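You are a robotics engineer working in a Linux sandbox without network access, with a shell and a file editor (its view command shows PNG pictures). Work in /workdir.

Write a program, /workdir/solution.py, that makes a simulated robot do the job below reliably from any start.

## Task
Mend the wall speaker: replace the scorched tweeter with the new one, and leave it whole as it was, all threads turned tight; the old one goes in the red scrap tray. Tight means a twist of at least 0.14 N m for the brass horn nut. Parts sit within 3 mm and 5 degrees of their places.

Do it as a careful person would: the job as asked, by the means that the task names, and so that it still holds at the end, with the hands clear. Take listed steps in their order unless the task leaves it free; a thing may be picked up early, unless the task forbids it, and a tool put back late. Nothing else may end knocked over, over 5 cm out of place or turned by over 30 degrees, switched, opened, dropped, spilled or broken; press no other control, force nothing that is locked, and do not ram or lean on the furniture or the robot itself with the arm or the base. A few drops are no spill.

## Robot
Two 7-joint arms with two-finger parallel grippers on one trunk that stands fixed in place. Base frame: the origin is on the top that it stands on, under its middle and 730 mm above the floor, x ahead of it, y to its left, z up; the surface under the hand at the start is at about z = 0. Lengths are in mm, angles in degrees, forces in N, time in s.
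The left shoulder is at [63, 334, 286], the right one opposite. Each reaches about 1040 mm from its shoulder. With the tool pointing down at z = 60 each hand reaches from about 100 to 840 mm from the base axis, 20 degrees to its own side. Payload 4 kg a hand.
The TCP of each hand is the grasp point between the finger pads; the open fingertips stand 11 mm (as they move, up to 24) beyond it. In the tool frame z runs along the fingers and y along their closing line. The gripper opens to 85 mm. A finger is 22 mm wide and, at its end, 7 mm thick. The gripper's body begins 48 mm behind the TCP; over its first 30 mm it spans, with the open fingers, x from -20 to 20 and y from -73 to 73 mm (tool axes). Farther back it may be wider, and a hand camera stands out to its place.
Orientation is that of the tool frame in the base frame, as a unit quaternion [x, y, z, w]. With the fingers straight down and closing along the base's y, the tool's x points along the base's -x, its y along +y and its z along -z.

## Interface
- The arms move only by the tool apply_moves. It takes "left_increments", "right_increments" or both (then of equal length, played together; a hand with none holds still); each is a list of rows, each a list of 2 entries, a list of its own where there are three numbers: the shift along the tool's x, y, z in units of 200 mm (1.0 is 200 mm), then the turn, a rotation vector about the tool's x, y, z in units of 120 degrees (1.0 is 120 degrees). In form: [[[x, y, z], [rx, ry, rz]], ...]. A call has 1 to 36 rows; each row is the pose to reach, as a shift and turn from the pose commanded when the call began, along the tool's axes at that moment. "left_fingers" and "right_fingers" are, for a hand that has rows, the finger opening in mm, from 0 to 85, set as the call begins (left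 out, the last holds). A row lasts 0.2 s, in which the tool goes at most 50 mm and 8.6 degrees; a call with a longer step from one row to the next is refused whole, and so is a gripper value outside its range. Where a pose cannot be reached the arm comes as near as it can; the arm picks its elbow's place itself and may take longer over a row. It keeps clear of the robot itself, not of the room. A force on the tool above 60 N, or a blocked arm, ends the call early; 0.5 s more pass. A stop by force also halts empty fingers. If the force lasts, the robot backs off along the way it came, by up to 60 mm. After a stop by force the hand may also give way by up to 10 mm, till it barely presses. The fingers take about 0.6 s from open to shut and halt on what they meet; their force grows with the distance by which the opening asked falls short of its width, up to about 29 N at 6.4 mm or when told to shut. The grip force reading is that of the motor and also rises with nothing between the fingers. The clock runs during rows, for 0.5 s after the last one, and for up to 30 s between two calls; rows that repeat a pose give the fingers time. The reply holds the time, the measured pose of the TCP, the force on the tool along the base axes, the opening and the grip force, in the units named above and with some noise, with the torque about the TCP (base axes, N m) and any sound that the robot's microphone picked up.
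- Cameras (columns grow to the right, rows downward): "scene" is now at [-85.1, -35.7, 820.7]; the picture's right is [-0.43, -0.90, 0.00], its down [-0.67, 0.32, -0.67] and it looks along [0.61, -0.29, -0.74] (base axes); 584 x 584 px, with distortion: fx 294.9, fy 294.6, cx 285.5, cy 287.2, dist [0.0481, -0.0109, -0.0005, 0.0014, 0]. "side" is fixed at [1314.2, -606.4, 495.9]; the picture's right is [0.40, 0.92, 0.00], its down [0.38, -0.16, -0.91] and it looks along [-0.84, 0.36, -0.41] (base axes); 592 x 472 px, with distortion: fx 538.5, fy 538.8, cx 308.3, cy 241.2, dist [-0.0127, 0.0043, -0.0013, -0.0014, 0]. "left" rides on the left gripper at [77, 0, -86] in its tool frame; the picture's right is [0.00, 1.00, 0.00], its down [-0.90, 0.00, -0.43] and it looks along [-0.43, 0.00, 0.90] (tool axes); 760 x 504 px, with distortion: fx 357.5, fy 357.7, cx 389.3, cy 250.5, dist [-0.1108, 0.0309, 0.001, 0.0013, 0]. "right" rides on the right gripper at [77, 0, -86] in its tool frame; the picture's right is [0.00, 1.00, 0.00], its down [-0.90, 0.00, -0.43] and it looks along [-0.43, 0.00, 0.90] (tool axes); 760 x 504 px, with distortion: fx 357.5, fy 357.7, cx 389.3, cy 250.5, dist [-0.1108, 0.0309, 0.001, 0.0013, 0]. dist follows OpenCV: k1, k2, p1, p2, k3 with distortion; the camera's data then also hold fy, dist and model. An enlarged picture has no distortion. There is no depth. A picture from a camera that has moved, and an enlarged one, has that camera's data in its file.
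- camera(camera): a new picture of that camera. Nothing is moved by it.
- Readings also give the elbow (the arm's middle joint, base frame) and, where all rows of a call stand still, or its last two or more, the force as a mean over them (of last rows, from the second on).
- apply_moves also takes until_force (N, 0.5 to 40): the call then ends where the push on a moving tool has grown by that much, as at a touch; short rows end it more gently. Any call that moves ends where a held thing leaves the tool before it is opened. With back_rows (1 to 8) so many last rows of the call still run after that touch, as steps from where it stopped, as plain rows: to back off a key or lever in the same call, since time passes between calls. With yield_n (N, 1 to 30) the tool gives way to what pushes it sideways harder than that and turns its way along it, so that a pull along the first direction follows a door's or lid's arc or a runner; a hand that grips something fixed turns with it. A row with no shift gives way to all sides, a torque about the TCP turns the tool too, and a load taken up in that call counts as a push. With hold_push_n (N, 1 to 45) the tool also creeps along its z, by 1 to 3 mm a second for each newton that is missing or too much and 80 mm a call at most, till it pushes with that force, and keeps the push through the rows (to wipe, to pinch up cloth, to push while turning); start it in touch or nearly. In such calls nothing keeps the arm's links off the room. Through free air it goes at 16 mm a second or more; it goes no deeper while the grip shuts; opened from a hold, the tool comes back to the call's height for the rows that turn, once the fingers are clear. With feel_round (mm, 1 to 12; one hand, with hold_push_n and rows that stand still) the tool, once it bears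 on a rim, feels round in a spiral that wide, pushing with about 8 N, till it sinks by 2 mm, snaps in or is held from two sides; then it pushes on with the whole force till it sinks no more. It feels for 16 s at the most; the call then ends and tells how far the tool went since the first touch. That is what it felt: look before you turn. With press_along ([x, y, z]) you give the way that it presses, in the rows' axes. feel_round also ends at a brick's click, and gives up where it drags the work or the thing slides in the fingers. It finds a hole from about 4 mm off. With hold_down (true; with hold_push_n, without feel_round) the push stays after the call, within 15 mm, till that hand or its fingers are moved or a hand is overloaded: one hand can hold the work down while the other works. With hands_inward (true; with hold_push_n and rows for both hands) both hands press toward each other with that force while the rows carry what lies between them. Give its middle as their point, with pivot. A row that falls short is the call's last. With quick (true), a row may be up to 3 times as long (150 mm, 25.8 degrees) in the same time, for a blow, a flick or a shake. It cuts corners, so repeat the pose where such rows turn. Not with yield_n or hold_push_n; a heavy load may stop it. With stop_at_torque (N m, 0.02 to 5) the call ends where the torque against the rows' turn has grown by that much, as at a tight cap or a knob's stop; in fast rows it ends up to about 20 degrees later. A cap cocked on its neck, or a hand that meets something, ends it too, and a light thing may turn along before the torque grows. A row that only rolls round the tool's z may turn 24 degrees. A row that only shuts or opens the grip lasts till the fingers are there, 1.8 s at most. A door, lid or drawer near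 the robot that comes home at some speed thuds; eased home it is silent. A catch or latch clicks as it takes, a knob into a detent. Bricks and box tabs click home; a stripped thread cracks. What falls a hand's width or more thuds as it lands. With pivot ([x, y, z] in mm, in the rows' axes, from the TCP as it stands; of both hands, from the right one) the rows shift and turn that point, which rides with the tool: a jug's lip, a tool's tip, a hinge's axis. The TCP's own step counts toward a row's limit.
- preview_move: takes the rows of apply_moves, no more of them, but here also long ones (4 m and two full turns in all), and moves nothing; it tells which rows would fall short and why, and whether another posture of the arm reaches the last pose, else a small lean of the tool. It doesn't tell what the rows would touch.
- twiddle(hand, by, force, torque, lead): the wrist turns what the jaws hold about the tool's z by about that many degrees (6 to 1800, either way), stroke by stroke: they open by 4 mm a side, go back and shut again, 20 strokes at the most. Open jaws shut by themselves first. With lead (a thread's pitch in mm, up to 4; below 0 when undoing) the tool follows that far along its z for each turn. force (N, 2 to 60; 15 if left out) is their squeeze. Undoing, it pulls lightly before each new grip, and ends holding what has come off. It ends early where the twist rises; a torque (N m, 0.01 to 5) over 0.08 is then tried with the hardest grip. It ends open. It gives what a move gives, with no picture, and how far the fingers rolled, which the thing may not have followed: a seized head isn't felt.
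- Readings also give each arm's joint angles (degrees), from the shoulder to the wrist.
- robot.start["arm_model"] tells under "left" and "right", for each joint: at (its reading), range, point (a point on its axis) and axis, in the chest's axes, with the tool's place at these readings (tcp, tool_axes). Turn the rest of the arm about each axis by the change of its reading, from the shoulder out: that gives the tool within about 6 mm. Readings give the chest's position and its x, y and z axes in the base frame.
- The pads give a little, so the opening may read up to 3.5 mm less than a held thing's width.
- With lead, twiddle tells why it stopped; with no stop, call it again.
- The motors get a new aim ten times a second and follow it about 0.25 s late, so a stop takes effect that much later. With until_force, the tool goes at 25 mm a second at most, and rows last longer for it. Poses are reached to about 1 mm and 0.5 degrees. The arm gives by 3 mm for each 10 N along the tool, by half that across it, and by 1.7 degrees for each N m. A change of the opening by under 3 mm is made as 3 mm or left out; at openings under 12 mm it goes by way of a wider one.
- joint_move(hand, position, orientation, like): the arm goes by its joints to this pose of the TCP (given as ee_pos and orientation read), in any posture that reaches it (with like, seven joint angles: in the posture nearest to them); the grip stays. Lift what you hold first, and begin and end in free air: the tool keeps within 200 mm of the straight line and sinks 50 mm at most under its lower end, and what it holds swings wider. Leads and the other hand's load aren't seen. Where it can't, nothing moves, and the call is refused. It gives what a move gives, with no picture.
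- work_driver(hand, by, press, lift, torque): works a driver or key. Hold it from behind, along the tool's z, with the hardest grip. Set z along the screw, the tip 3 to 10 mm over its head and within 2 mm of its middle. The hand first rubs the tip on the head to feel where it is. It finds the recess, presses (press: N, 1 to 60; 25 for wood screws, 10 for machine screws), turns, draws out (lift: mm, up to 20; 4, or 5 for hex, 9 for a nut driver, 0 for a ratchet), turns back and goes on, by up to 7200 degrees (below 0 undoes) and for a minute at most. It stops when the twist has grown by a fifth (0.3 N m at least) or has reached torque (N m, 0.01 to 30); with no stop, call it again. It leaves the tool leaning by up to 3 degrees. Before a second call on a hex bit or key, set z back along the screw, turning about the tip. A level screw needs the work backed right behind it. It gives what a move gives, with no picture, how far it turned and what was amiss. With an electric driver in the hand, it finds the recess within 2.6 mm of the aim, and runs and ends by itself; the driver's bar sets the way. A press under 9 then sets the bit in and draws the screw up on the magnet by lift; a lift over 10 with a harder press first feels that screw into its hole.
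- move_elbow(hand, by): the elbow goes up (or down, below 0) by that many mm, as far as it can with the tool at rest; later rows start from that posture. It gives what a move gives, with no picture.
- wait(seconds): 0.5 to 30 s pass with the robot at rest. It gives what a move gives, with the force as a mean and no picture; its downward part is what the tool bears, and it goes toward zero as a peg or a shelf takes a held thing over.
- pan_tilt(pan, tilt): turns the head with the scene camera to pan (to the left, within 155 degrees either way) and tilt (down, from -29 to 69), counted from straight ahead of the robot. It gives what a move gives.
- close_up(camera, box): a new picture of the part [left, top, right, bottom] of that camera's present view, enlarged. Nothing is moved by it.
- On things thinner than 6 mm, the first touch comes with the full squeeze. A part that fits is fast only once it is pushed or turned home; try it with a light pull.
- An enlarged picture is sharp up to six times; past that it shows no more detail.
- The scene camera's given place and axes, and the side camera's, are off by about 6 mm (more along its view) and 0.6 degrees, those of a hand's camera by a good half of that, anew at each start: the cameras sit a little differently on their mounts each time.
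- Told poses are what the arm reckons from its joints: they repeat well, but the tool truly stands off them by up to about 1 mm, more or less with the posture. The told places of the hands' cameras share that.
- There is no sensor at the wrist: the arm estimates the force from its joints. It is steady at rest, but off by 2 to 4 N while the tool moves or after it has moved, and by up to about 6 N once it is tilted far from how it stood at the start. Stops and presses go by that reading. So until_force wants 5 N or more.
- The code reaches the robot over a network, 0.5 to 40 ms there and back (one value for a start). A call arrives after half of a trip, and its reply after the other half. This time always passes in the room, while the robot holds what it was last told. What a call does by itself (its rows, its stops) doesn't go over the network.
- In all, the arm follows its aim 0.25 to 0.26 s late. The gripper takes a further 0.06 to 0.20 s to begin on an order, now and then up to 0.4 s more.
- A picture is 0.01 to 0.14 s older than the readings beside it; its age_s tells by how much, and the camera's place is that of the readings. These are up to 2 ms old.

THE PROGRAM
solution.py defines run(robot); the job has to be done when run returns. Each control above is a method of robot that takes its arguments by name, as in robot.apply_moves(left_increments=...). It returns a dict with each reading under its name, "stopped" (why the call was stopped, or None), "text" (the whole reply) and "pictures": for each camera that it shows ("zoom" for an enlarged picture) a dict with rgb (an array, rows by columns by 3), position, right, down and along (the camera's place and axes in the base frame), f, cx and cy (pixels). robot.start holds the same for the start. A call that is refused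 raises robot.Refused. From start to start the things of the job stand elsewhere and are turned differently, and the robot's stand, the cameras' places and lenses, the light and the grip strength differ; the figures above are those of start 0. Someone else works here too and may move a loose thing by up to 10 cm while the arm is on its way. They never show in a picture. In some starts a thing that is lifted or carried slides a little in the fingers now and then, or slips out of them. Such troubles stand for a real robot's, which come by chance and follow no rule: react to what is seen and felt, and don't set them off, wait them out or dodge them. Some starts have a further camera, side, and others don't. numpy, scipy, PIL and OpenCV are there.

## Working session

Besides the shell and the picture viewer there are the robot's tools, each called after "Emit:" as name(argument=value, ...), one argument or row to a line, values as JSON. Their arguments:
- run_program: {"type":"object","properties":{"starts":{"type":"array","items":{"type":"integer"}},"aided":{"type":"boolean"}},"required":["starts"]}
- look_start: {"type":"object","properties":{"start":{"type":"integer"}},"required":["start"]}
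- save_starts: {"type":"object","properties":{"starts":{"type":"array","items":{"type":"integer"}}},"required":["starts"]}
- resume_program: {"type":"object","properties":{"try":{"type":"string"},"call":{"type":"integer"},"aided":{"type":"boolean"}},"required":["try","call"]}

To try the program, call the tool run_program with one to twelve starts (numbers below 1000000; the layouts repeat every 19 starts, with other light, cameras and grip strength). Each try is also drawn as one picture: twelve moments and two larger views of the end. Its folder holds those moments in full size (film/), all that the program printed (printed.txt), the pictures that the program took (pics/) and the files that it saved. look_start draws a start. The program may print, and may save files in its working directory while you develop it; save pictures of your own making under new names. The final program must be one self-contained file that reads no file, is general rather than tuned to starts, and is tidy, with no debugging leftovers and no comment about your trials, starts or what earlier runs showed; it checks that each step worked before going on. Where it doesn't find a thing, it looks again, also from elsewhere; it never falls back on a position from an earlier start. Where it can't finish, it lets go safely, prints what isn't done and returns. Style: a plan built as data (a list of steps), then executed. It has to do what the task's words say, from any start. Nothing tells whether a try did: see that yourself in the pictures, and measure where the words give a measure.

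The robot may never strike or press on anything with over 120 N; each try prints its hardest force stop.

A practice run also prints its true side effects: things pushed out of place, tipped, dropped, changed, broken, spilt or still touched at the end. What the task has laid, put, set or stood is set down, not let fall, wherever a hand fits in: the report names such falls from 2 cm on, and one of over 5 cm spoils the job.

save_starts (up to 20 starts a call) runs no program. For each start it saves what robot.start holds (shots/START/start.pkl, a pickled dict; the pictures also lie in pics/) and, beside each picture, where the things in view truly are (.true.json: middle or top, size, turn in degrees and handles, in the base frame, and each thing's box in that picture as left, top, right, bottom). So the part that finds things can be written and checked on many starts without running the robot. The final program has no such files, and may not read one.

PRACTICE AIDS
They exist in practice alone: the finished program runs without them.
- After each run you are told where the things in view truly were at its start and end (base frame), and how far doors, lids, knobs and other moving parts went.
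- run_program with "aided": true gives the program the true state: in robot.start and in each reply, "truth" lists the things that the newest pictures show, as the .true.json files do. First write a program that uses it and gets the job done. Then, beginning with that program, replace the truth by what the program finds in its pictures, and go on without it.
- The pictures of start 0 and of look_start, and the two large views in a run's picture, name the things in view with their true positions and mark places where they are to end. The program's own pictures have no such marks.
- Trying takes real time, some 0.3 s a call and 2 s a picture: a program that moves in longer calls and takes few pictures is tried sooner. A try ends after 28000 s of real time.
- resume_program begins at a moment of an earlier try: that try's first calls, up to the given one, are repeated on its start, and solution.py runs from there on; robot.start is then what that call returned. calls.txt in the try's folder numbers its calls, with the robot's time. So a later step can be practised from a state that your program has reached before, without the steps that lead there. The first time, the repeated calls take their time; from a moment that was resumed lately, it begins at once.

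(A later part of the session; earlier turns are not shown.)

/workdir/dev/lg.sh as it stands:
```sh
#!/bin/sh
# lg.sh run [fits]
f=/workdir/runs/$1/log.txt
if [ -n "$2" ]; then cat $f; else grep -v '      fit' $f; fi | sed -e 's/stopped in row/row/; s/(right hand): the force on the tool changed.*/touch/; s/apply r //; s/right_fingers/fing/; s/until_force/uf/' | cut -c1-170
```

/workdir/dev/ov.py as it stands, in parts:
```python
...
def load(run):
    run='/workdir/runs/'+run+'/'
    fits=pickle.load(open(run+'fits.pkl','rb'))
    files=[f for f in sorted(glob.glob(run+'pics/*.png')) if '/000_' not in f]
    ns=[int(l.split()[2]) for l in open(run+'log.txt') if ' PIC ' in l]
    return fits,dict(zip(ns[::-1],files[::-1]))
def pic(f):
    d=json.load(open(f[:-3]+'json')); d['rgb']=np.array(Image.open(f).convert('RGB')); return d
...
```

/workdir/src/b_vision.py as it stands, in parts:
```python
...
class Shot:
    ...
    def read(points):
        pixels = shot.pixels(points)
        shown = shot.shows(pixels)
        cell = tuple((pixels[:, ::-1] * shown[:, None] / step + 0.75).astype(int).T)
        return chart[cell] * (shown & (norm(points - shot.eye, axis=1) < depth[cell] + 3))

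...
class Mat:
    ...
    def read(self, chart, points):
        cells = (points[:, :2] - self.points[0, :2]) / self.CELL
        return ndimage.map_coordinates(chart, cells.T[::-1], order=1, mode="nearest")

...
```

View /workdir/runs/032_start117/pics/000_scene.png

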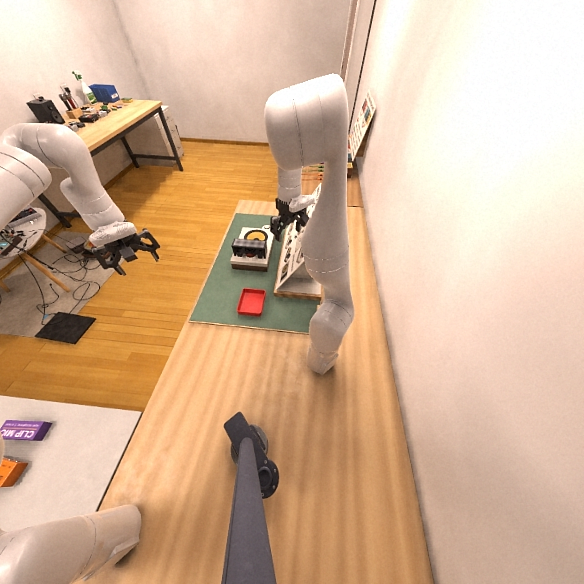

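```bash
cd /workdir; sh dev/lg.sh 032_start101 | sed -n '470,637p' | grep -v PIC | cut -c1-130 | grep -e '^>' -e '^!' -e found -e grip -e STOP -e pinch -e tool -e ===; sh dev/lg.sh 032_start101 f | awk '/c509/,/c522/' | grep -e PIC -e 'sup 0.[5-9]' -e 'sup 1' | cut -c1-150; cat dev/one.py; cat dev/ts.py
```

```text
> let_go
=== step 12 call 312
> screw_on first nut
> approach first nut
> search first nut
      found [40.2 -130.5 21.6 y51.8 t0.1 -0.2] tilt 180 low 9.9 cpu 29.8
> best_grasp first nut
      pinch 0 [45.9 -136.2 37.0 y-45.0 t-30.3 -0.0] 46 cpu 0.1
> approach first nut
> search first nut
      found [129.8 -137.6 21.6 y11.6 t-0.1 -0.2] tilt 180 low 9.9 cpu 12.8
> best_grasp first nut
      pinch 0 [133.8 -144.6 37.0 y-60.0 t-30.2 -0.0] 46 cpu 0.1
> close_on first nut
     grip [-5.25 -0.06  6.82] lean 149.9 seen [-5.31 -0.05  6.89]
> lay_aside first nut
> free_spot first nut
      [80.0 -133.6 20.4 y-120.0 t0.0 90.0] tool [82.9 -135.1 28.4 y149.5 t59.9 -0.3] cpu 2.1
> put
> check_grip
     grip [-5.25 -0.06  6.82] lean 149.9 seen [-5.31 -0.05  6.89]
  c351 t980 [82.7 -135.5 31.4 y149.5 t60.0 -0.3] o21.2 F [-2.9, 1.3, 0.5] q3 1 q5 55 q7 -137 {'uf': 5} STOP row 8 touch
  c352 t981 [82.7 -135.5 31.4 y149.5 t60.0 -0.3] o21.2 F [-2.9, 1.5, 0.0] q3 1 q5 55 q7 -137 {'uf': 5} STOP row 3 touch
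> let_go
> search first nut
      found [69.7 -127.2 20.3 y-119.9 t-0.1 89.4] tilt 91 low 9.8 cpu 34.2
> approach first nut
> best_grasp first nut
      pinch 0 [66.2 -125.2 36.4 y-29.9 t-4.5 0.0] 46 cpu 0.4
> close_on first nut
     grip [16.93 -0.29 14.65] lean 94.8 seen [17.72 -0.21 13.23]
> free_spot first nut
      [140.7 -125.7 20.4 y0.0 t0.0 -90.0] tool [140.4 -110.1 36.5 y-90.0 t-4.8 -0.2] cpu 0.7
> put
> check_grip
     grip [16.93 -0.29 14.65] lean 94.8 seen [17.72 -0.21 13.23]
  c379 t1056 [140.7 -110.0 36.5 y-89.8 t-4.7 -0.3] o19.9 F [-0.4, 0.2, 0.3] q3 1 q5 2 q7 32 {'uf': 5} STOP row 9 touch
  c380 t1057 [140.6 -110.1 36.5 y-89.8 t-4.7 -0.1] o19.9 F [-0.2, 0.0, 0.4] q3 1 q5 2 q7 32 {'uf': 5} STOP row 3 touch
> let_go
> search first nut
      found [119.1 49.2 21.7 y-87.3 t0.0 0.0] tilt 0 low 10.0 cpu 37.1
> approach first nut
> best_grasp first nut
      pinch 0 [119.1 49.2 46.0 y-45.0 t0.0 0.0] 46 cpu 0.3
> close_on first nut
     grip [-0.53 -0.16 36.55] lean 0.2 seen [-0.12 -0.14 35.89]
> insert first nut
> check_grip
     grip [-0.53 -0.16 36.55] lean 0.2 seen [-0.12 -0.14 35.89]
  c412 t1130 [-0.0 -48.6 140.8 y-90.4 t-0.4 -0.0] o21.6 F [-0.1, 1.8, 2.1] q3 -1 q5 1 q7 48 {'uf': 5} STOP row 7 touch
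  c413 t1131 [-0.0 -48.6 140.8 y-90.4 t-0.4 -0.0] o21.6 F [-0.2, 1.9, 2.3] q3 -1 q5 1 q7 48 {'uf': 5} STOP row 3 touch
> check_seated first nut
=== step 13 call 427
  c509 PIC 149 zoom 1.0
      fit speaker p149 [-0.4 -0.1 10.0 y-0.0 t0.0 0.0] d [-0.35 -0.13  0.  ] [ 0.  0. -0.] sup 1.00 289 free 110001
  c511 PIC 150 zoom 1.0
  c513 PIC 151 zoom 1.0
      fit first nut p150 [1.5 65.1 104.2 y-2.4 t6.2 41.4] d [ 1.49 17.07  6.16] [41.51 -6.8  -0.  ] sup 0.69 35 free 111111
  c515 PIC 152 zoom 2.2
  c517 PIC 153 zoom 2.3
      fit first nut p150 [245.1 24.0 -10.5 y175.3 t-10.5 -47.3] d [  2.09  -9.82 -33.17] [-28.68  -5.06  -0.  ] sup 0.56 76 free 111111
      fit first nut p150 [239.2 3.7 20.4 y116.8 t14.8 12.7] d [-2.7   3.21 17.16] [11.32 -7.99  0.  ] sup 0.55 97 free 111111
      fit first nut p150 [247.3 13.9 2.8 y163.9 t-37.3 -32.1] d [  3.39  -3.03 -16.32] [-14.35   3.82   0.  ] sup 0.64 110 free 111111
      fit first nut p150 [231.9 -5.2 22.2 y145.9 t14.8 44.7] d [-2.27 -8.35 17.74] [-10.15  12.58  -0.  ] sup 0.64 117 free 111111
      fit first nut p150 [236.2 -5.8 8.9 y76.5 t-45.9 -2.6] d [-5.28 -2.68 -7.34] [-2.86 45.96 -0.  ] sup 0.58 113 free 111111
      fit first nut p150 [231.3 -0.7 7.4 y121.7 t-10.2 34.1] d [-3.94 -0.07 -5.81] [19.18 24.5   0.  ] sup 0.61 109 free 111111
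      fit first nut p150 [241.3 0.1 27.9 y-165.9 t11.2 21.8] d [-6.12 -2.13  9.3 ] [-21.99  11.49   0.  ] sup 0.66 123 free 111111
      fit first nut p150 [230.5 -8.8 25.4 y-28.8 t-1.5 -80.0] d [ 3.11 -0.31 -0.39] [ -9.99 -17.1    0.  ] sup 0.52 102 free 111111
      fit first nut p150 [252.0 8.1 19.9 y-80.1 t-7.9 54.0] d [ -1.78 -17.41   5.15] [-5.76 -2.4   0.  ] sup 0.59 103 free 111111
      fit first nut p150 [247.6 6.7 20.0 y110.5 t0.0 -88.8] d [-1.15  3.38 -0.66] [-1.16  0.92  0.  ] sup 0.80 176 free 111111
      fit first nut p150 [247.7 6.6 20.0 y-69.7 t-0.3 88.4] d [ 3.83 -5.16  0.59] [  1.59 -20.19   0.  ] sup 0.77 167 free 111111
      fit first nut p150 [247.6 6.8 20.0 y110.5 t-0.3 -88.6] d [ 8.85 11.35 -4.77] [ -1.42 -28.18  -0.  ] sup 0.77 172 free 111111
      fit first nut p150 [224.4 1.1 22.6 y94.8 t4.0 66.0] d [-2.31 -6.53  4.95] [24.1  19.61 -0.  ] sup 0.58 116 free 111111
      fit first nut p150 [247.5 6.3 20.1 y109.6 t-0.3 -89.2] d [ 9.06  6.26 -1.95] [ -0.78 -42.93   0.  ] sup 0.79 166 free 111111
      fit first nut p150 [224.9 -1.0 20.0 y120.4 t0.7 83.8] d [-1.56 -2.89 -2.1 ] [ 6.2  12.52  0.  ] sup 0.55 108 free 111111
      fit first nut p150 [247.7 6.7 19.9 y-69.8 t0.3 88.7] d [-11.8  -17.11  -7.46] [ 1.35 26.56  0.  ] sup 0.78 174 free 111111
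      fit first nut p150 [229.3 17.6 15.8 y-143.2 t3.6 -67.9] d [-14.37  16.52   3.28] [-22.21  19.07  -0.  ] sup 0.72 104 free 111111
      fit first nut p150 [231.4 -7.8 24.6 y-23.1 t0.6 -82.1] d [-1.5  -4.41 -4.75] [-7.89  8.83 -0.  ] sup 0.54 98 free 111111
      fit first nut p150 [231.4 -7.9 24.7 y156.8 t-0.1 83.0] d [-0.01 -4.46  2.56] [ 7.04 -2.43 -0.  ] sup 0.52 96 free 111111
      fit first nut p150 [233.4 -4.7 20.5 y-21.1 t6.7 -61.3] d [-2.59 -1.37 -1.37] [-28.99  27.38   0.  ] sup 0.51 84 free 111111
      fit first nut p150 [240.6 23.8 -6.9 y-178.1 t-2.1 -52.1] d [-7.09 27.65 -2.02] [37.92  6.73  0.  ] sup 0.54 79 free 111111
      fit first nut p150 [246.0 25.5 -6.5 y-18.6 t1.1 59.9] d [  3.88 -25.19  -6.9 ] [-30.1   -4.35  -0.  ] sup 0.57 85 free 111111
  c519 PIC 154 zoom 2.2
  c521 PIC 155 zoom 2.3
      fit first nut p154 [243.7 10.1 8.0 y119.5 t15.4 -46.6] d [ 3.6  -4.43 -5.79] [-25.26 -13.83  -0.  ] sup 0.50 93 free 111111
      fit first nut p154 [248.1 6.2 20.0 y-70.5 t-8.9 81.1] d [-1.53  8.84  1.39] [44.9  11.35  0.  ] sup 0.75 158 free 111111
      fit first nut p154 [248.1 6.2 19.9 y-70.5 t-0.0 89.6] d [1.09 1.4  1.57] [-0.41  1.83 -0.  ] sup 0.76 162 free 111111
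      fit first nut p154 [248.1 6.2 19.9 y-70.4 t-0.1 89.7] d [-4.13 -1.66 -0.77] [-0.27 27.31  0.  ] sup 0.73 157 free 111111
      fit first nut p154 [224.9 -0.8 24.7 y-63.9 t-0.9 -80.9] d [ 1.25 -2.82 -1.22] [ -9.12 -11.7    0.  ] sup 0.56 103 free 111111
      fit first nut p154 [248.1 6.2 20.0 y109.6 t-0.0 -89.7] d [-1.2   5.03  2.6 ] [ 0.34  6.83 -0.  ] sup 0.77 165 free 111111
      fit first nut p154 [248.1 6.2 20.0 y109.6 t0.0 -89.6] d [-0.64 -0.   -0.3 ] [ 1.52  0.88 -0.  ] sup 0.75 161 free 111111
# one.py run name pic[:idx] ... : enlarged overlay of the logged fit (first or idx-th for that picture)
import sys
exec(open('/workdir/dev/ov.py').read().split("if __name__")[0])
def crop(run,name,n,idx=0,W=420):
    fits,files=load(run); fs=[f for f in fits if f['pic']==n and f['name']==name]
    f=fs[idx] if idx is not None else max(fs,key=lambda f:f['support'])
    shot=Shot(pic(files[n]),f['mount'],f['balance'],f['opening']); sh=shape(name); others=[Body(shape(a),p) for a,p in f['others']]
    im=np.ascontiguousarray((255*(pic(files[n])['rgb'][:,:,::-1]/255.)**.75).astype(np.uint8))
    b=Body(sh,f['pose']); px=shot.pixels(b.points); c=px.mean(0); k=min(8,.75*W/np.ptp(px,axis=0).max())
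    out=cv2.warpAffine(im,np.array([[k,0,W/2-k*c[0]],[0,k,W/2-k*c[1]]]),(W,W),flags=cv2.INTER_CUBIC)
    m=find_edges(shot,b,others,2); q=shot.pixels(carried(b.pose,sh.edges[m.keep,:3])); ok=m.found&(norm(q-m.target,axis=1)<1.5*shot.zoom)
    for x,o,te in zip((q-c)*k+W/2,ok,m.telling): cv2.circle(out,tuple(int(v) for v in x),2,((0,255,0) if o else (0,0,255)) if te else (255,200,0),-1)
    cv2.putText(out,'%s %d %.2f'%(run[-3:],n,f['support']),(5,20),0,.6,(0,255,255),2); return out
ims=[]
for a in sys.argv[1:]:
    run,name,ns=a.split(':')
    for n in ns.split(','): ims.append(crop(run,name.replace('_',' '),int(n.rstrip('b')),None if n.endswith('b') else 0))
while len(ims)%3: ims.append(ims[0]*0)
cv2.imwrite('/workdir/pics/ov.png',np.vstack([np.hstack(ims[i:i+3]) for i in range(0,len(ims),3)]))
# ts.py run statefile name pic,pic : general finder offline
import sys,time
exec(open('/workdir/dev/ov.py').read().split("if __name__")[0])
np.set_printoptions(suppress=True,precision=1,linewidth=200)
LOG=[];_fit=fit
def fit(shots,body,*a,**k):
    f=_fit(shots,body,*a,**k); LOG.append((body.pose,f)); return f
def scene(run,state,name):
    d=pickle.load(open(glob.glob(f'/workdir/runs/{run}/{state}*.pkl')[0],'rb'))
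    others=[Body(SPEAKER,d['speaker']),Body(TRAY,d['tray'])]+[Body(PARTS[n].shape,p) for n,p in d['parts'].items() if n!=name and p is not None]
    others+=[Body(Shape([block(VAGUE,h[0],h[1],(-1,0),NO_EDGES)]),p) for h,p in d['mat']['clutter']]
    return d,others
def openings(run):
    o=85;r={}
    for l in open(f'/workdir/runs/{run}/log.txt'):
        w=l.split()
        if ' PIC ' in l: r[int(w[2])]=o
        elif ' F [' in l: o=float(l.split('] o')[1].split()[0])
    return r
def test(run,state,name,ns,reach=250):
    fits,files=load(run); d,others=scene(run,state,name); op=openings(run); sh=PARTS[name].shape
    shots=[Shot(pic(files[n]),d['arm']['mount'],d['arm']['balance'],op[n]) for n in ns]
    around=d['parts'][name] if d['parts'][name] is not None else d['speaker']
    mat=Mat.__new__(Mat); mat.middle=d['speaker'][:3,3]; mat.__dict__.update(d['mat'])
    if d['last'][name] is not None and d['parts'][name] is None: around=shift(*d['last'][name])
    t=t1=time.time(); del LOG[:]
    for fs in sightings(shots,sh,others,mat.open_ground(around[:3,3],reach)):
        f=best_of(fs); print('  sighting',carried(inv(d['speaker']),Body(sh,f.pose).middle),'sup %.2f'%f.support,f.seen)
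    res=[f for g,f in LOG]
    for g,f in sorted(LOG,key=lambda x:-x[1].seen*x[1].support)[:5]:
        S=inv(d['speaker']); b=Body(sh,f.pose)
        print('  guess',carried(S,Body(sh,g).middle),'tilt %3.0f'%angle_between(g[:3,2],UP),'-> ',carried(S,b.middle),'tilt %3.0f low %.1f'%(angle_between(f.pose[:3,2],UP),b.points[:,2].min()),'sup %.2f'%f.support,f.seen)
    print('time %.1f %.1f'%(t1-t,time.time()-t1))
    ims=[]
    best=max(res,key=lambda f:f.seen*f.support) if res else None
    for n,shot in zip(ns,shots):
        im=np.ascontiguousarray((255*(pic(files[n])['rgb'][:,:,::-1]/255.)**.75).astype(np.uint8))
        rd=oddness(shot,sh,others); ch=[c.cell_contents for c in rd.__closure__ if getattr(c.cell_contents,'dtype',None)==np.float32][0]
        ch=cv2.cvtColor(cv2.resize((127+127*ch).clip(0,255).astype(np.uint8),im.shape[1::-1]),cv2.COLOR_GRAY2BGR)
        crop=im*0
        if best:
            b=Body(sh,best.pose); px=shot.pixels(b.points); c=px.mean(0); k=min(8,380/np.ptp(px,axis=0).max())
            crop=cv2.warpAffine(im,np.array([[k,0,380-k*c[0]],[0,k,252-k*c[1]]]),im.shape[1::-1],flags=cv2.INTER_CUBIC)
            m=find_edges(shot,b,others,2); q=shot.pixels(carried(b.pose,sh.edges[m.keep,:3]))
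            ok=m.found&(norm(q-m.target,axis=1)<1.5*shot.zoom)
            for x,o,te in zip((q-c)*k+(380,252),ok,m.telling): cv2.circle(crop,tuple(int(v) for v in x),3 if te else 2,((0,255,0) if o else (0,0,255)) if te else (255,200,0),-1)
        ims.append(cv2.resize(np.hstack([im,ch,crop]),None,fx=.55,fy=.55,interpolation=cv2.INTER_AREA))
    return np.vstack(ims)
if __name__=='__main__':
    a=sys.argv[1:]; out=[]
    while a:
        print(a[:4]); out.append(test(a[0],a[1],a[2].replace('_',' '),list(map(int,a[3].split(','))))); a=a[4:]
    cv2.imwrite('/workdir/pics/ov.png',np.vstack(out))
```

```bash
cd /workdir; python dev/one.py 032_start101:first_nut:150b,154b; python - <<'X'
import sys
sys.argv=['x']
exec(open('/workdir/dev/ov.py').read().split("if __name__")[0])
fits,files=load('032_start101')
ims=[cv2.resize(pic(files[n])['rgb'][:,:,::-1],(630,418)) for n in (149,151,154,155,158,160) if n in files] if isinstance(files,dict) else [cv2.resize(pic(files[n])['rgb'][:,:,::-1],(630,418)) for n in (149,151,154,155,157,158)]
while len(ims)%2: ims.append(ims[0]*0)
cv2.imwrite('/workdir/pics/a.png',np.vstack([np.hstack(ims[i:i+2]) for i in range(0,len(ims),2)]))
X
```

```text
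(no output)
```

View /workdir/pics/a.png

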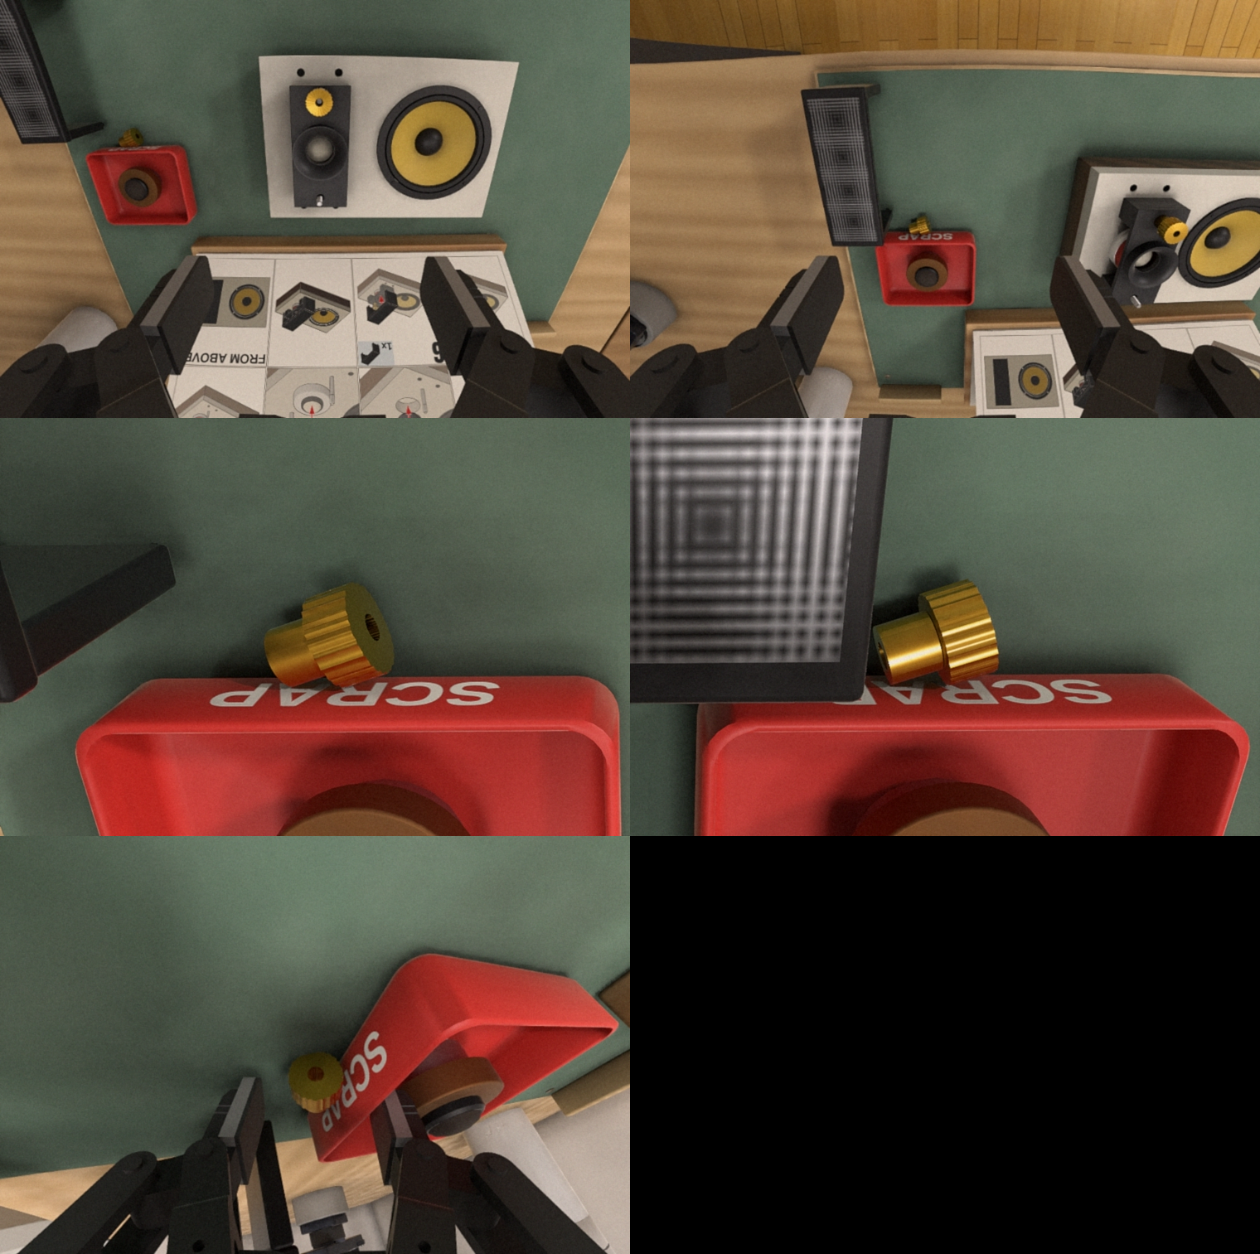

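```bash
cd /workdir; sh dev/lg.sh 032_start101 f | awk '/c492/,/c502/' | cut -c1-170; sh dev/lg.sh 032_start102 f | awk '/=== step 14/,/=== step 15/' | cut -c1-150 | head -90
```

```text
  c492 t1438 [130.9 -37.1 123.6 y89.5 t-29.7 0.2] o46.0 F [1.5, 1.2, 1.2] q3 -7 q5 -54 q7 -80 {'fing': 46.0}  
  c493 PIC 145 zoom 1.0
      fit first nut p145 [130.0 -112.8 20.3 y179.5 t0.0 89.8] d [ 0.6   0.   -0.41] [-0.   -0.06  0.  ] sup 1.00 98 free 110001
  c494 t1440 [130.0 -72.1 64.7 y89.5 t-29.7 0.2] o46.0 F [-0.3, 2.4, 0.0] q3 -14 q5 -62 q7 -72   
  c495 PIC 146 zoom 1.0
      fit first nut p146 [130.0 -113.3 20.3 y179.5 t0.0 89.8] d [ 0.06  0.   -0.57] [-0.   -0.01  0.  ] sup 0.87 89 free 110001
  c496 t1441 [130.3 -73.3 63.1 y89.5 t-29.7 0.2] o46.0 F [1.1, 1.7, 0.5] q3 -15 q5 -62 q7 -72   
  c497 t1444 [129.8 -88.8 37.2 y89.5 t-29.7 0.2] o46.0 F [1.0, 0.8, 0.8] q3 -19 q5 -65 q7 -68 {'uf': 6}  
  c498 PIC 147 zoom 1.0
      fit first nut p147 [130.1 -113.4 20.3 y179.8 t-0.0 89.8] d [-0.18  0.   -0.04] [0.   0.27 0.  ] sup 0.82 76 free 110001
> close_on second nut
  c499 t1445 [129.8 -88.6 37.3 y89.5 t-29.7 0.2] o19.9 F [1.0, 1.0, 0.4] q3 -19 q5 -65 q7 -68 {'fing': 0.0}  
  c500 PIC 148 zoom 2.3
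      fit first nut p148 [129.4 -113.6 20.3 y179.9 t-0.0 89.8] d [ 0.34  0.   -0.26] [-0.    0.15  0.  ] sup 0.68 38 free 110001
      fit first nut p148 [129.4 -112.4 20.8 y180.0 t-0.0 89.9] d [-0.03  0.51  1.19] [0.08 0.03 0.  ] sup 0.65 36 free 111011
      fit first nut p148 [128.5 -125.6 18.0 y177.1 t-0.6 67.3] d [  0.87   4.74 -11.92] [22.92 -2.93  0.  ] sup 0.62 50 free 111011
      fit first nut p148 [129.5 -109.3 7.9 y-179.9 t-0.0 88.8] d [-0.14  1.55  4.31] [-1.06  0.21  0.  ] sup 0.09 8 free 111011
      fit first nut p148 [129.4 -104.5 19.3 y179.1 t0.1 72.5] d [0.03 1.45 7.37] [-5.36 -0.85  0.  ] sup 0.65 41 free 111011
      fit first nut p148 [128.5 -125.5 18.0 y177.2 t-0.3 67.4] d [  0.84  11.48 -11.91] [34.77 -2.85 -0.  ] sup 0.62 49 free 111011
      fit first nut p148 [130.7 -109.6 8.4 y179.7 t-0.1 89.9] d [-1.32  5.61  3.05] [12.17 -0.24  0.  ] sup 0.09 8 free 111011
      fit first nut p148 [129.4 -112.4 20.8 y180.0 t0.1 89.9] d [-0.06 -3.25  3.28] [-11.91   0.09   0.  ] sup 0.65 36 free 111011
      fit first nut p148 [128.5 -125.5 18.0 y177.3 t-0.7 67.4] d [  0.8   -1.83 -10.38] [10.76 -2.7   0.  ] sup 0.64 51 free 111011
      fit first nut p148 [129.7 -81.6 20.3 y179.9 t0.1 84.9] d [-0.31 16.22 30.71] [-16.93   0.03   0.  ] sup 0.07 5 free 111011
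      fit first nut p148 [132.0 -103.3 15.2 y-174.5 t-3.4 61.1] d [-2.55  1.65  4.77] [ 1.26  6.41 -0.  ] sup 0.66 44 free 111011
      fit first nut p148 [129.0 -144.6 -14.9 y180.0 t-0.2 61.3] d [  0.49   2.4  -42.56] [ 1.47 -0.01  0.  ] sup 0.16 12 free 111011
      fit first nut p148 [131.1 -81.1 14.6 y179.9 t-0.2 65.3] d [-1.7   2.04 30.7 ] [ 5.53 -0.04  0.  ] sup 0.07 5 free 111011
      fit first nut p148 [128.4 -125.0 26.7 y178.4 t-0.5 67.0] d [ 0.82 -8.98 -6.06] [-6.83 -1.48 -0.  ] sup 0.09 6 free 111011
      fit first nut p148 [128.5 -125.5 18.0 y177.5 t-1.0 67.3] d [  0.78 -10.75  -5.7 ] [-7.13 -2.57  0.  ] sup 0.62 51 free 111011
      fit first nut p148 [130.0 -76.6 34.2 y-178.9 t0.7 71.4] d [-0.47 33.65 25.25] [-11.19   1.41   0.  ] sup 0.27 20 free 111011
     grip [-13.21  -0.06  27.45] lean 60.1 seen [-22.39  -0.82  35.34]
  c501 t1449 [130.0 -88.2 49.5 y89.5 t-29.7 0.2] o19.9 F [0.8, 2.0, 0.1] q3 -16 q5 -63 q7 -71 {'uf': 25}  
> lay_aside second nut
> free_spot second nut
      [85.2 -133.0 10.0 y-120.0 t0.0 0.0] tool [100.2 -141.4 35.1 y149.1 t60.1 -0.4] cpu 9.3
> put
  c502 t1460 [130.4 -88.4 211.4 y89.5 t-29.7 -0.0] o0.0 F [0.9, 0.5, 1.0] q3 7 q5 -41 q7 -103  STOP row 9 (right hand): the held thing left the tool; the commanded pose i
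=== step 14 call 342
> fit_part guard
> approach guard
> best_grasp guard
      pinch 0 [302.5 -91.9 85.0 y-89.8 t0.0 0.0] 78 cpu 0.0
  c343 t1270 [302.7 -91.5 185.1 y-89.8 t0.0 -0.1] o78.4 F [-0.6, 0.7, -0.5] q3 -4 q5 2 q7 16 {'fing': 78.0}  
  c344 PIC 85 zoom 1.0
      fit guard p85 [302.5 -91.7 10.0 y0.2 t0.0 0.0] d [-0.04  0.22  0.  ] [0.   0.   0.02] sup 0.99 181 free 110001
  c345 t1272 [302.8 -91.9 116.5 y-89.8 t0.0 -0.1] o78.4 F [-1.1, -0.6, -0.1] q3 -4 q5 3 q7 15   
  c346 PIC 86 zoom 1.0
      fit guard p86 [302.4 -91.9 10.0 y0.3 t0.0 0.0] d [-0.09 -0.22  0.  ] [0.  0.  0.1] sup 0.97 176 free 110001
  c347 t1273 [302.6 -91.8 114.8 y-89.8 t0.0 -0.1] o78.4 F [-0.5, -0.4, 0.7] q3 -4 q5 3 q7 15   
  c348 t1276 [302.4 -91.7 85.1 y-89.8 t-0.1 -0.0] o78.4 F [0.3, 0.3, 0.1] q3 -4 q5 3 q7 15 {'uf': 6}  
  c349 PIC 87 zoom 1.0
      fit guard p87 [302.7 -91.8 10.0 y0.2 t0.0 0.0] d [0.3  0.13 0.  ] [ 0.    0.   -0.03] sup 0.86 154 free 110001
> close_on guard
  c350 t1278 [302.5 -91.8 85.5 y-89.8 t0.0 -0.1] o53.5 F [0.5, 0.2, 0.1] q3 -4 q5 3 q7 15 {'fing': 0.0}  
  c351 PIC 88 zoom 1.0
      fit guard p88 [302.4 -91.7 10.0 y0.2 t0.0 0.0] d [-0.12  0.03  0.  ] [-0.    0.   -0.08] sup 0.83 131 free 110001
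      fit guard p88 [302.4 -91.9 9.6 y0.1 t0.0 -0.1] d [ 0.05 -0.12 -0.38] [-0.11 -0.   -0.05] sup 0.86 137 free 111011
     grip [-0.06  0.31 75.42] lean 0.0 seen [ 0.06  0.25 75.8 ]
  c352 t1280 [302.4 -91.7 96.6 y-89.8 t0.0 -0.1] o53.5 F [-0.3, -0.3, -0.5] q3 -4 q5 3 q7 15 {'uf': 25}  
> insert guard
  c353 t1282 [302.2 -91.6 219.9 y-89.8 t-0.1 -0.0] o54.0 F [-0.9, 0.8, -0.7] q3 -5 q5 2 q7 16   
  c354 t1286 [0.1 -0.0 220.0 y-89.8 t-0.1 -0.0] o54.0 F [0.6, 0.9, -2.0] q3 0 q5 0 q7 52   
  c355 t1288 [0.2 -0.0 166.8 y-89.8 t-0.1 -0.0] o54.0 F [-0.6, 0.3, 0.4] q3 0 q5 0 q7 52   
  c356 PIC 89 zoom 1.0
      fit speaker p89 [0.3 0.1 10.0 y0.1 t0.0 0.0] d [0.29 0.07 0.  ] [0.  0.  0.1] sup 1.00 199 free 110001
> check_grip
  c357 PIC 90 zoom 1.0
     grip [-0.06  0.31 75.42] lean 0.0 seen [ 0.06  0.25 75.8 ]
  c358 t1289 [0.4 0.2 149.9 y-89.9 t-0.1 -0.0] o54.0 F [-0.8, 0.8, -0.7] q3 0 q5 0 q7 52   
  c359 t1291 [0.2 -0.2 140.8 y-89.9 t-0.1 -0.0] o54.0 F [-0.9, 0.4, 0.9] q3 0 q5 0 q7 52 {'uf': 5} STOP row 6 touch
  c360 t1292 [0.2 -0.2 140.8 y-89.9 t-0.1 -0.0] o54.0 F [-1.1, 1.1, -0.1] q3 0 q5 0 q7 52 {'uf': 5} STOP row 3 touch
> check_grip
  c361 PIC 91 zoom 1.0
     grip [-0.06  0.31 75.42] lean 0.0 seen [ 0.06  0.25 75.8 ]
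  c362 t1294 [0.5 0.1 153.5 y-89.9 t-0.1 -0.0] o54.0 F [-0.9, 1.7, 0.5] q3 0 q5 0 q7 52   
  c363 PIC 92 zoom 1.0
      fit speaker p92 [-0.1 0.1 10.0 y-0.0 t0.0 0.0] d [-0.06  0.09  0.  ] [ 0.    0.   -0.01] sup 1.00 188 free 110001
> check_grip
  c364 PIC 93 zoom 1.0
     grip [-0.06  0.31 75.42] lean 0.0 seen [ 0.06  0.25 75.8 ]
  c365 t1295 [0.8 0.1 150.1 y-89.9 t-0.1 -0.0] o54.0 F [-0.4, 1.3, -0.5] q3 0 q5 0 q7 52   
  c366 t1297 [0.2 -0.1 140.7 y-89.9 t-0.1 -0.0] o54.0 F [-0.1, 0.4, 0.5] q3 0 q5 0 q7 52 {'uf': 5} STOP row 7 touch
  c367 t1298 [0.1 -0.1 140.7 y-89.9 t-0.1 -0.0] o54.0 F [-0.3, 0.5, 0.5] q3 0 q5 0 q7 52 {'uf': 5} STOP row 4 touch
> check_grip
  c368 PIC 94 zoom 1.0
     grip [-0.06  0.31 75.42] lean 0.0 seen [ 0.06  0.25 75.8 ]
  c369 t1300 [0.6 0.0 153.1 y-89.9 t-0.1 -0.0] o54.0 F [-0.1, 1.5, -1.2] q3 0 q5 0 q7 52   
  c370 PIC 95 zoom 1.0
      fit speaker p95 [-0.0 -0.2 10.0 y0.0 t0.0 0.0] d [-0.03 -0.22  0.  ] [0.   0.   0.02] sup 1.00 187 free 110001
> check_grip
  c371 PIC 96 zoom 1.0
     grip [-0.06  0.31 75.42] lean 0.0 seen [ 0.06  0.25 75.8 ]
  c372 t1301 [0.4 1.4 150.5 y-90.2 t0.3 -0.0] o54.0 F [0.4, 1.1, -0.4] q3 0 q5 0 q7 52   
  c373 t1303 [0.5 1.0 140.8 y-90.2 t0.3 0.1] o54.0 F [0.7, 1.9, 0.5] q3 0 q5 0 q7 52 {'uf': 5} STOP row 6 touch
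  c374 t1304 [0.4 0.9 140.8 y-90.3 t0.2 0.1] o54.0 F [0.6, 2.3, 1.4] q3 0 q5 0 q7 52 {'uf': 5} STOP row 3 touch
> check_grip
  c375 PIC 97 zoom 1.0
     grip [-0.06  0.31 75.42] lean 0.0 seen [ 0.06  0.25 75.8 ]
  c376 t1306 [0.5 1.6 152.7 y-90.2 t0.3 -0.0] o54.0 F [-0.2, 1.3, -0.6] q3 0 q5 0 q7 52   
  c377 PIC 98 zoom 1.0
      fit speaker p98 [-0.2 0.0 10.0 y-0.0 t0.0 0.0] d [-0.23  0.    0.  ] [ 0.    0.   -0.01] sup 1.00 190 free 110001
> check_grip
  c378 PIC 99 zoom 1.0
     grip [-0.06  0.31 75.42] lean 0.0 seen [ 0.06  0.25 75.8 ]
  c379 t1307 [0.4 -0.6 150.1 y-89.7 t-0.2 0.3] o54.0 F [-0.4, 0.4, -0.6] q3 0 q5 0 q7 52   
  c380 t1308 [0.6 -0.4 140.7 y-89.7 t-0.2 0.2] o54.0 F [-0.1, 2.1, -0.2] q3 0 q5 0 q7 52 {'uf': 5} STOP row 6 touch
  c381 t1310 [0.6 -0.4 140.7 y-89.7 t-0.2 0.2] o54.0 F [0.6, 2.1, -0.2] q3 0 q5 1 q7 52 {'uf': 5} STOP row 3 touch
> check_grip
  c382 PIC 100 zoom 1.0
     grip [-0.06  0.31 75.42] lean 0.0 seen [ 0.06  0.25 75.8 ]
  c383 t1311 [0.1 -1.1 153.5 y-89.7 t0.2 -0.4] o54.0 F [0.6, 0.3, -0.1] q3 -1 q5 0 q7 52   
  c384 PIC 101 zoom 1.0
      fit speaker p101 [0.3 -0.0 10.0 y-0.0 t0.0 0.0] d [ 0.31 -0.03  0.  ] [ 0.  0. -0.] sup 1.00 188 free 110001
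> check_grip
  c385 PIC 102 zoom 1.0
     grip [-0.06  0.31 75.42] lean 0.0 seen [ 0.06  0.25 75.8 ]
  c386 t1313 [1.4 0.0 149.9 y-90.2 t0.1 -0.5] o54.0 F [-0.1, 1.0, 0.5] q3 -1 q5 0 q7 52   
  c387 t1314 [0.6 0.1 140.8 y-90.1 t-0.0 -0.3] o54.0 F [0.0, -0.8, 1.3] q3 -1 q5 0 q7 52 {'uf': 5} STOP row 6 touch
  c388 t1316 [0.9 0.0 140.7 y-90.1 t-0.0 0.1] o54.0 F [-0.4, -1.6, 1.6] q3 -1 q5 0 q7 51 {'uf': 5} STOP row 3 touch
> check_grip
  c389 PIC 103 zoom 1.0
     grip [-0.06  0.31 75.42] lean 0.0 seen [ 0.06  0.25 75.8 ]
  c390 t1317 [1.2 -0.4 153.0 y-90.1 t0.4 -0.2] o54.0 F [0.7, 0.5, 0.0] q3 -1 q5 0 q7 52   
  c391 PIC 104 zoom 1.0
      fit speaker p104 [-0.0 -0.0 10.0 y0.0 t0.0 0.0] d [-0.02 -0.04  0.  ] [0. 0. 0.] sup 0.99 187 free 110001
> check_grip
  c392 PIC 105 zoom 1.0
```

```bash
cd /workdir; for r in runs/032_start1* runs/031_start1*; do echo $r $(sh dev/lg.sh $(basename $r) | awk '/> insert guard/,/> let_go/' | grep -e touch -e snap | sed 's/.*\[\([^]]*\)\] o.*F \(\[[^]]*\]\).*\(touch\|snap\).*/\1 \3/' | awk '{print $3 substr($7,1,1)}' | head -24); done; sh dev/lg.sh 032_start102 | awk '/!  insert/,/=== step 15/' | grep -v PIC | cut -c1-200; sh dev/lg.sh 032_start105 | grep -e '^!' -e '===' -e found -e '  grip' -e pinch | tail -50
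```

```text
runs/032_start101
runs/032_start102 140.8t 140.8t 140.7t 140.7t 140.8t 140.8t 140.7t 140.7t 140.8t 140.7t 148.0t 140.8t 140.8t 148.4t 148.0t 148.3t 147.9t 146.8t 140.8t 140.8t 147.6t 147.5t 92.0t 92.2t
runs/032_start103 137.5t 137.5t 136.0s
runs/032_start104 137.8t 137.8t 136.4s
runs/032_start105 142.2t 142.2t 140.9s
runs/032_start107 137.5t 137.5t 136.1s
runs/032_start109 142.6t 142.6t 142.6t 142.5t 142.6t 142.6t 142.6t 142.6t 142.5t 142.5t 142.6t 142.6t 149.6t 149.9t 150.0t 150.0t 148.7t 144.4t 142.6t 142.4t 149.9t 149.7t 90.3t 90.3t
runs/032_start110 137.5t 137.5t 136.1s
runs/032_start112 137.7t 137.7t 136.6s
runs/032_start113 137.8t 137.6t 136.4s
runs/032_start116 137.6t 137.6t 136.1s
runs/032_start117
runs/031_start100 137.8t 137.8t 136.4s
runs/031_start101
runs/031_start102
runs/031_start103
runs/031_start104 137.3t 137.3t 136.2s
runs/031_start105
runs/031_start106 137.6t 137.6t 136.3s
runs/031_start107
runs/031_start109 141.3t 141.3t 140.0s
runs/031_start110
runs/031_start111 137.3t 137.2t 135.9s
!  insert Trouble('the guard does not go in')
!  fit_part Trouble('the guard does not go in')
> recover guard
  c432 t1353 wait r [-1.5 -1.5 153.5 y-90.1 t-0.2 -0.4] o54.0 F [-0.9, 0.2, -0.7] q3 -1 q5 1 q7 51 {'seconds': 1}  
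> free_spot guard
      [302.4 -92.5 10.0 y-0.0 t0.0 0.0] tool [302.7 -92.6 85.4 y-90.0 t-0.0 -0.0] cpu 0.2
> put
  c433 t1354 [-1.0 -1.5 220.5 y-90.1 t-0.2 -0.4] o54.0 F [-0.6, 1.1, 0.0] q3 -1 q5 1 q7 51   
  c434 t1358 [303.5 -91.8 218.7 y-89.7 t-0.1 -0.0] o54.0 F [-0.6, 1.1, 0.2] q3 -6 q5 3 q7 15   
  c435 t1360 [302.8 -91.6 106.0 y-89.7 t-0.1 -0.0] o54.0 F [0.3, 1.0, -0.7] q3 -6 q5 4 q7 14   
> check_grip
     grip [-0.06  0.31 75.42] lean 0.0 seen [ 0.06  0.25 75.8 ]
  c437 t1361 [303.3 -90.5 98.7 y-89.7 t-0.0 0.1] o54.0 F [-0.1, 0.7, -1.2] q3 -5 q5 4 q7 14   
  c438 t1363 [302.6 -91.7 92.0 y-89.6 t0.0 0.0] o54.0 F [0.1, -0.4, 1.1] q3 -5 q5 5 q7 14 {'uf': 5} STOP row 4 touch
  c439 t1364 [302.8 -92.3 92.2 y-89.7 t-0.2 0.2] o54.0 F [-0.5, 0.7, 1.5] q3 -5 q5 5 q7 14 {'uf': 5} STOP row 2 touch
> let_go
  c440 t1365 [302.6 -91.8 91.9 y-89.7 t-0.0 0.1] o68.0 F [1.2, 0.8, 0.1] q3 -5 q5 5 q7 14 {'fing': 68.0}  
  c441 t1366 [303.0 -91.9 122.0 y-89.6 t-0.0 0.1] o68.0 F [-1.2, 0.6, 0.7] q3 -6 q5 4 q7 14   
  c442 t1368 [303.7 -91.6 167.0 y-89.7 t-0.0 0.1] o68.0 F [-1.1, 0.5, -0.7] q3 -6 q5 4 q7 14   
=== step 14 call 443
> fit_part guard
> approach guard
> best_grasp guard
      pinch 0 [302.1 -90.9 85.0 y-89.8 t0.0 0.0] 78 cpu 0.0
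  c444 t1369 [302.5 -90.4 184.3 y-90.2 t-0.0 0.1] o78.7 F [0.5, 1.4, 0.6] q3 -6 q5 3 q7 14 {'fing': 78.0}  
  c446 t1371 [302.1 -89.9 116.9 y-90.2 t-0.0 0.1] o78.7 F [-2.0, 1.4, 0.4] q3 -6 q5 4 q7 14   
  c448 t1372 [302.3 -90.3 115.0 y-90.2 t-0.0 0.1] o78.7 F [-0.2, 1.3, 0.7] q3 -6 q5 4 q7 13   
  c449 t1373 [302.3 -90.3 115.0 y-90.2 t-0.0 0.1] o78.7 F [-0.2, 1.3, 0.7] q3 -6 q5 4 q7 14   
  c450 t1374 [302.6 -91.1 114.6 y-90.2 t-0.0 0.1] o78.7 F [0.4, 1.8, 1.2] q3 -6 q5 4 q7 13   
  c451 t1377 [302.3 -90.8 84.4 y-90.2 t-0.1 0.1] o78.7 F [-0.1, 1.0, -0.1] q3 -5 q5 5 q7 13 {'uf': 6}  
> close_on guard
  c453 t1379 [302.3 -90.8 84.9 y-90.2 t-0.0 0.1] o54.0 F [0.7, 1.0, 0.5] q3 -5 q5 5 q7 13 {'fing': 0.0}  
     grip [ 0.15  0.09 74.81] lean 0.2 seen [ 0.34  0.01 75.31]
  c455 t1381 [302.3 -91.0 96.4 y-90.2 t-0.0 0.1] o54.0 F [-2.2, 0.5, -0.9] q3 -6 q5 5 q7 13 {'uf': 25}  
> insert guard
  c456 t1383 [302.6 -90.9 220.1 y-90.2 t-0.0 0.1] o54.0 F [-0.1, 0.4, -0.8] q3 -7 q5 3 q7 15   
  c457 t1387 [0.6 1.6 219.4 y-90.7 t-0.1 0.1] o54.0 F [-1.8, 0.6, -1.7] q3 -3 q5 2 q7 50   
  c458 t1389 [0.8 1.4 166.8 y-90.7 t-0.1 0.1] o54.0 F [0.5, 0.2, -0.6] q3 -3 q5 2 q7 50   
> check_grip
     grip [ 0.15  0.09 74.81] lean 0.2 seen [ 0.34  0.01 75.31]
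  c461 t1390 [1.0 1.6 149.3 y-90.6 t-0.1 0.1] o54.0 F [-0.3, 1.3, -0.1] q3 -3 q5 2 q7 50   
  c462 t1392 [0.7 0.3 149.4 y-90.6 t-0.1 0.1] o54.0 F [0.0, 1.3, -1.5] q3 -3 q5 2 q7 50   
  c463 t1394 [0.2 0.1 137.4 y-90.6 t-0.1 0.1] o54.0 F [-0.5, 0.8, 0.7] q3 -3 q5 2 q7 49 {'uf': 5} STOP row 7 touch
  c464 t1395 [0.3 0.2 137.4 y-90.6 t-0.1 0.1] o54.0 F [-0.9, 0.3, 0.5] q3 -3 q5 2 q7 49 {'uf': 5} STOP row 3 touch
  c465 t1397 [0.5 0.2 136.3 y-90.4 t-0.0 0.1] o54.0 F [0.2, 1.1, -3.0] q3 -3 q5 3 q7 50   heard: snap
> let_go
  c466 t1398 [0.6 0.1 137.4 y-90.5 t-0.0 0.1] o68.3 F [-0.9, 0.5, -0.4] q3 -3 q5 3 q7 50 {'fing': 68.0}  
  c467 t1400 [0.3 0.2 167.4 y-90.4 t-0.0 0.1] o68.3 F [-1.0, -0.2, 0.1] q3 -3 q5 2 q7 50   
  c468 t1401 [1.2 0.3 211.8 y-90.4 t-0.0 0.1] o68.3 F [-0.8, 1.3, -0.4] q3 -3 q5 2 q7 50   
> check_seated guard
=== step 15 call 469
=== step 6 call 132
      pinch 0 [0.0 0.0 108.0 y-90.0 t0.0 0.0] 69 cpu 0.0
     grip [-0.12 -0.44 38.12] lean 0.1 seen [-0.1  -0.43 37.95]
     grip [-0.12 -0.44 38.12] lean 0.1 seen [-0.1  -0.43 37.95]
=== step 7 call 153
      pinch 0 [0.0 0.0 103.0 y-90.0 t0.0 0.0] 67 cpu 0.0
     grip [-0.89 -0.44 21.09] lean 0.0 seen [ 0.26 -0.45 19.9 ]
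     grip [-1.34 -0.36 20.72] lean 1.5 seen [-0.21 -0.37 19.55]
=== step 8 call 176
      pinch 0 [0.0 0.0 92.0 y-90.0 t0.0 0.0] 67 cpu 0.0
     grip [-0.13 -0.41 37.92] lean 0.3 seen [-0.49 -0.45 38.06]
     grip [-0.13 -0.41 37.92] lean 0.3 seen [-0.49 -0.45 38.06]
=== step 9 call 199
      pinch 0 [103.2 -114.7 48.0 y-90.0 t0.0 0.0] 76 cpu 0.1
     grip [ 0.21 -0.33 37.37] lean 0.2 seen [ 0.2  -0.33 37.23]
     grip [ 0.21 -0.33 37.37] lean 0.2 seen [ 0.2  -0.33 37.23]
!  insert Trouble('the new tweeter has turned in the fingers')
!  fit_part Trouble('the new tweeter has turned in the fingers')
     grip [ 0.14 -0.3  42.61] lean 0.3 seen [ 0.1  -0.3  42.48]
=== step 9 call 227
      pinch 0 [83.2 -114.2 48.0 y-90.0 t0.0 0.0] 76 cpu 0.1
     grip [-0.19 -0.25 38.01] lean 0.5 seen [-0.25 -0.24 37.87]
     grip [-0.19 -0.25 38.01] lean 0.5 seen [-0.25 -0.24 37.87]
=== step 10 call 251
      pinch 0 [152.9 -26.1 31.0 y-90.0 t0.0 0.0] 76 cpu 0.1
     grip [-0.33 -0.42 21.86] lean 0.3 seen [ 0.4  -0.37 21.18]
     grip [-0.33 -0.42 21.86] lean 0.3 seen [ 0.4  -0.37 21.18]
=== step 11 call 273
      pinch 0 [197.2 -119.2 48.0 y-90.0 t0.0 0.0] 78 cpu 0.1
     grip [ 0.9  -0.23 38.4 ] lean 0.4 seen [ 0.92 -0.28 37.77]
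!  insert Trouble('the part has slipped from the fingers')
!  fit_part Trouble('the part has slipped from the fingers')
=== step 11 call 290
      found [177.9 -118.8 29.5 y169.0 t0.0 0.0] tilt 0 low 10.0 cpu 31.4
      pinch 0 [177.9 -118.8 48.0 y-101.0 t0.0 0.0] 78 cpu 0.1
     grip [-0.05 -0.26 38.06] lean 0.3 seen [ 0.27 -0.3  37.56]
     grip [-0.05 -0.26 38.06] lean 0.3 seen [ 0.27 -0.3  37.56]
=== step 12 call 321
      pinch 0 [-0.4 -118.1 46.0 y-90.0 t0.0 0.0] 46 cpu 0.1
     grip [ 0.33 -0.36 35.92] lean 0.2 seen [ 0.64 -0.35 35.4 ]
     grip [ 0.33 -0.36 35.92] lean 0.2 seen [ 0.64 -0.35 35.4 ]
=== step 13 call 352
      pinch 0 [116.7 60.1 46.0 y-30.0 t0.0 0.0] 46 cpu 0.2
     grip [-0.82 -0.4  35.91] lean 0.4 seen [-0.69 -0.4  35.67]
     grip [-0.82 -0.4  35.91] lean 0.4 seen [-0.69 -0.4  35.67]
=== step 14 call 383
      pinch 0 [305.3 -100.4 85.0 y-90.0 t0.0 0.0] 78 cpu 0.0
     grip [ 0.21 -0.19 75.33] lean 0.2 seen [ 0.5  -0.12 75.  ]
     grip [ 0.25 -0.21 79.74] lean 0.2 seen [ 0.56 -0.14 79.42]
=== step 15 call 406
```

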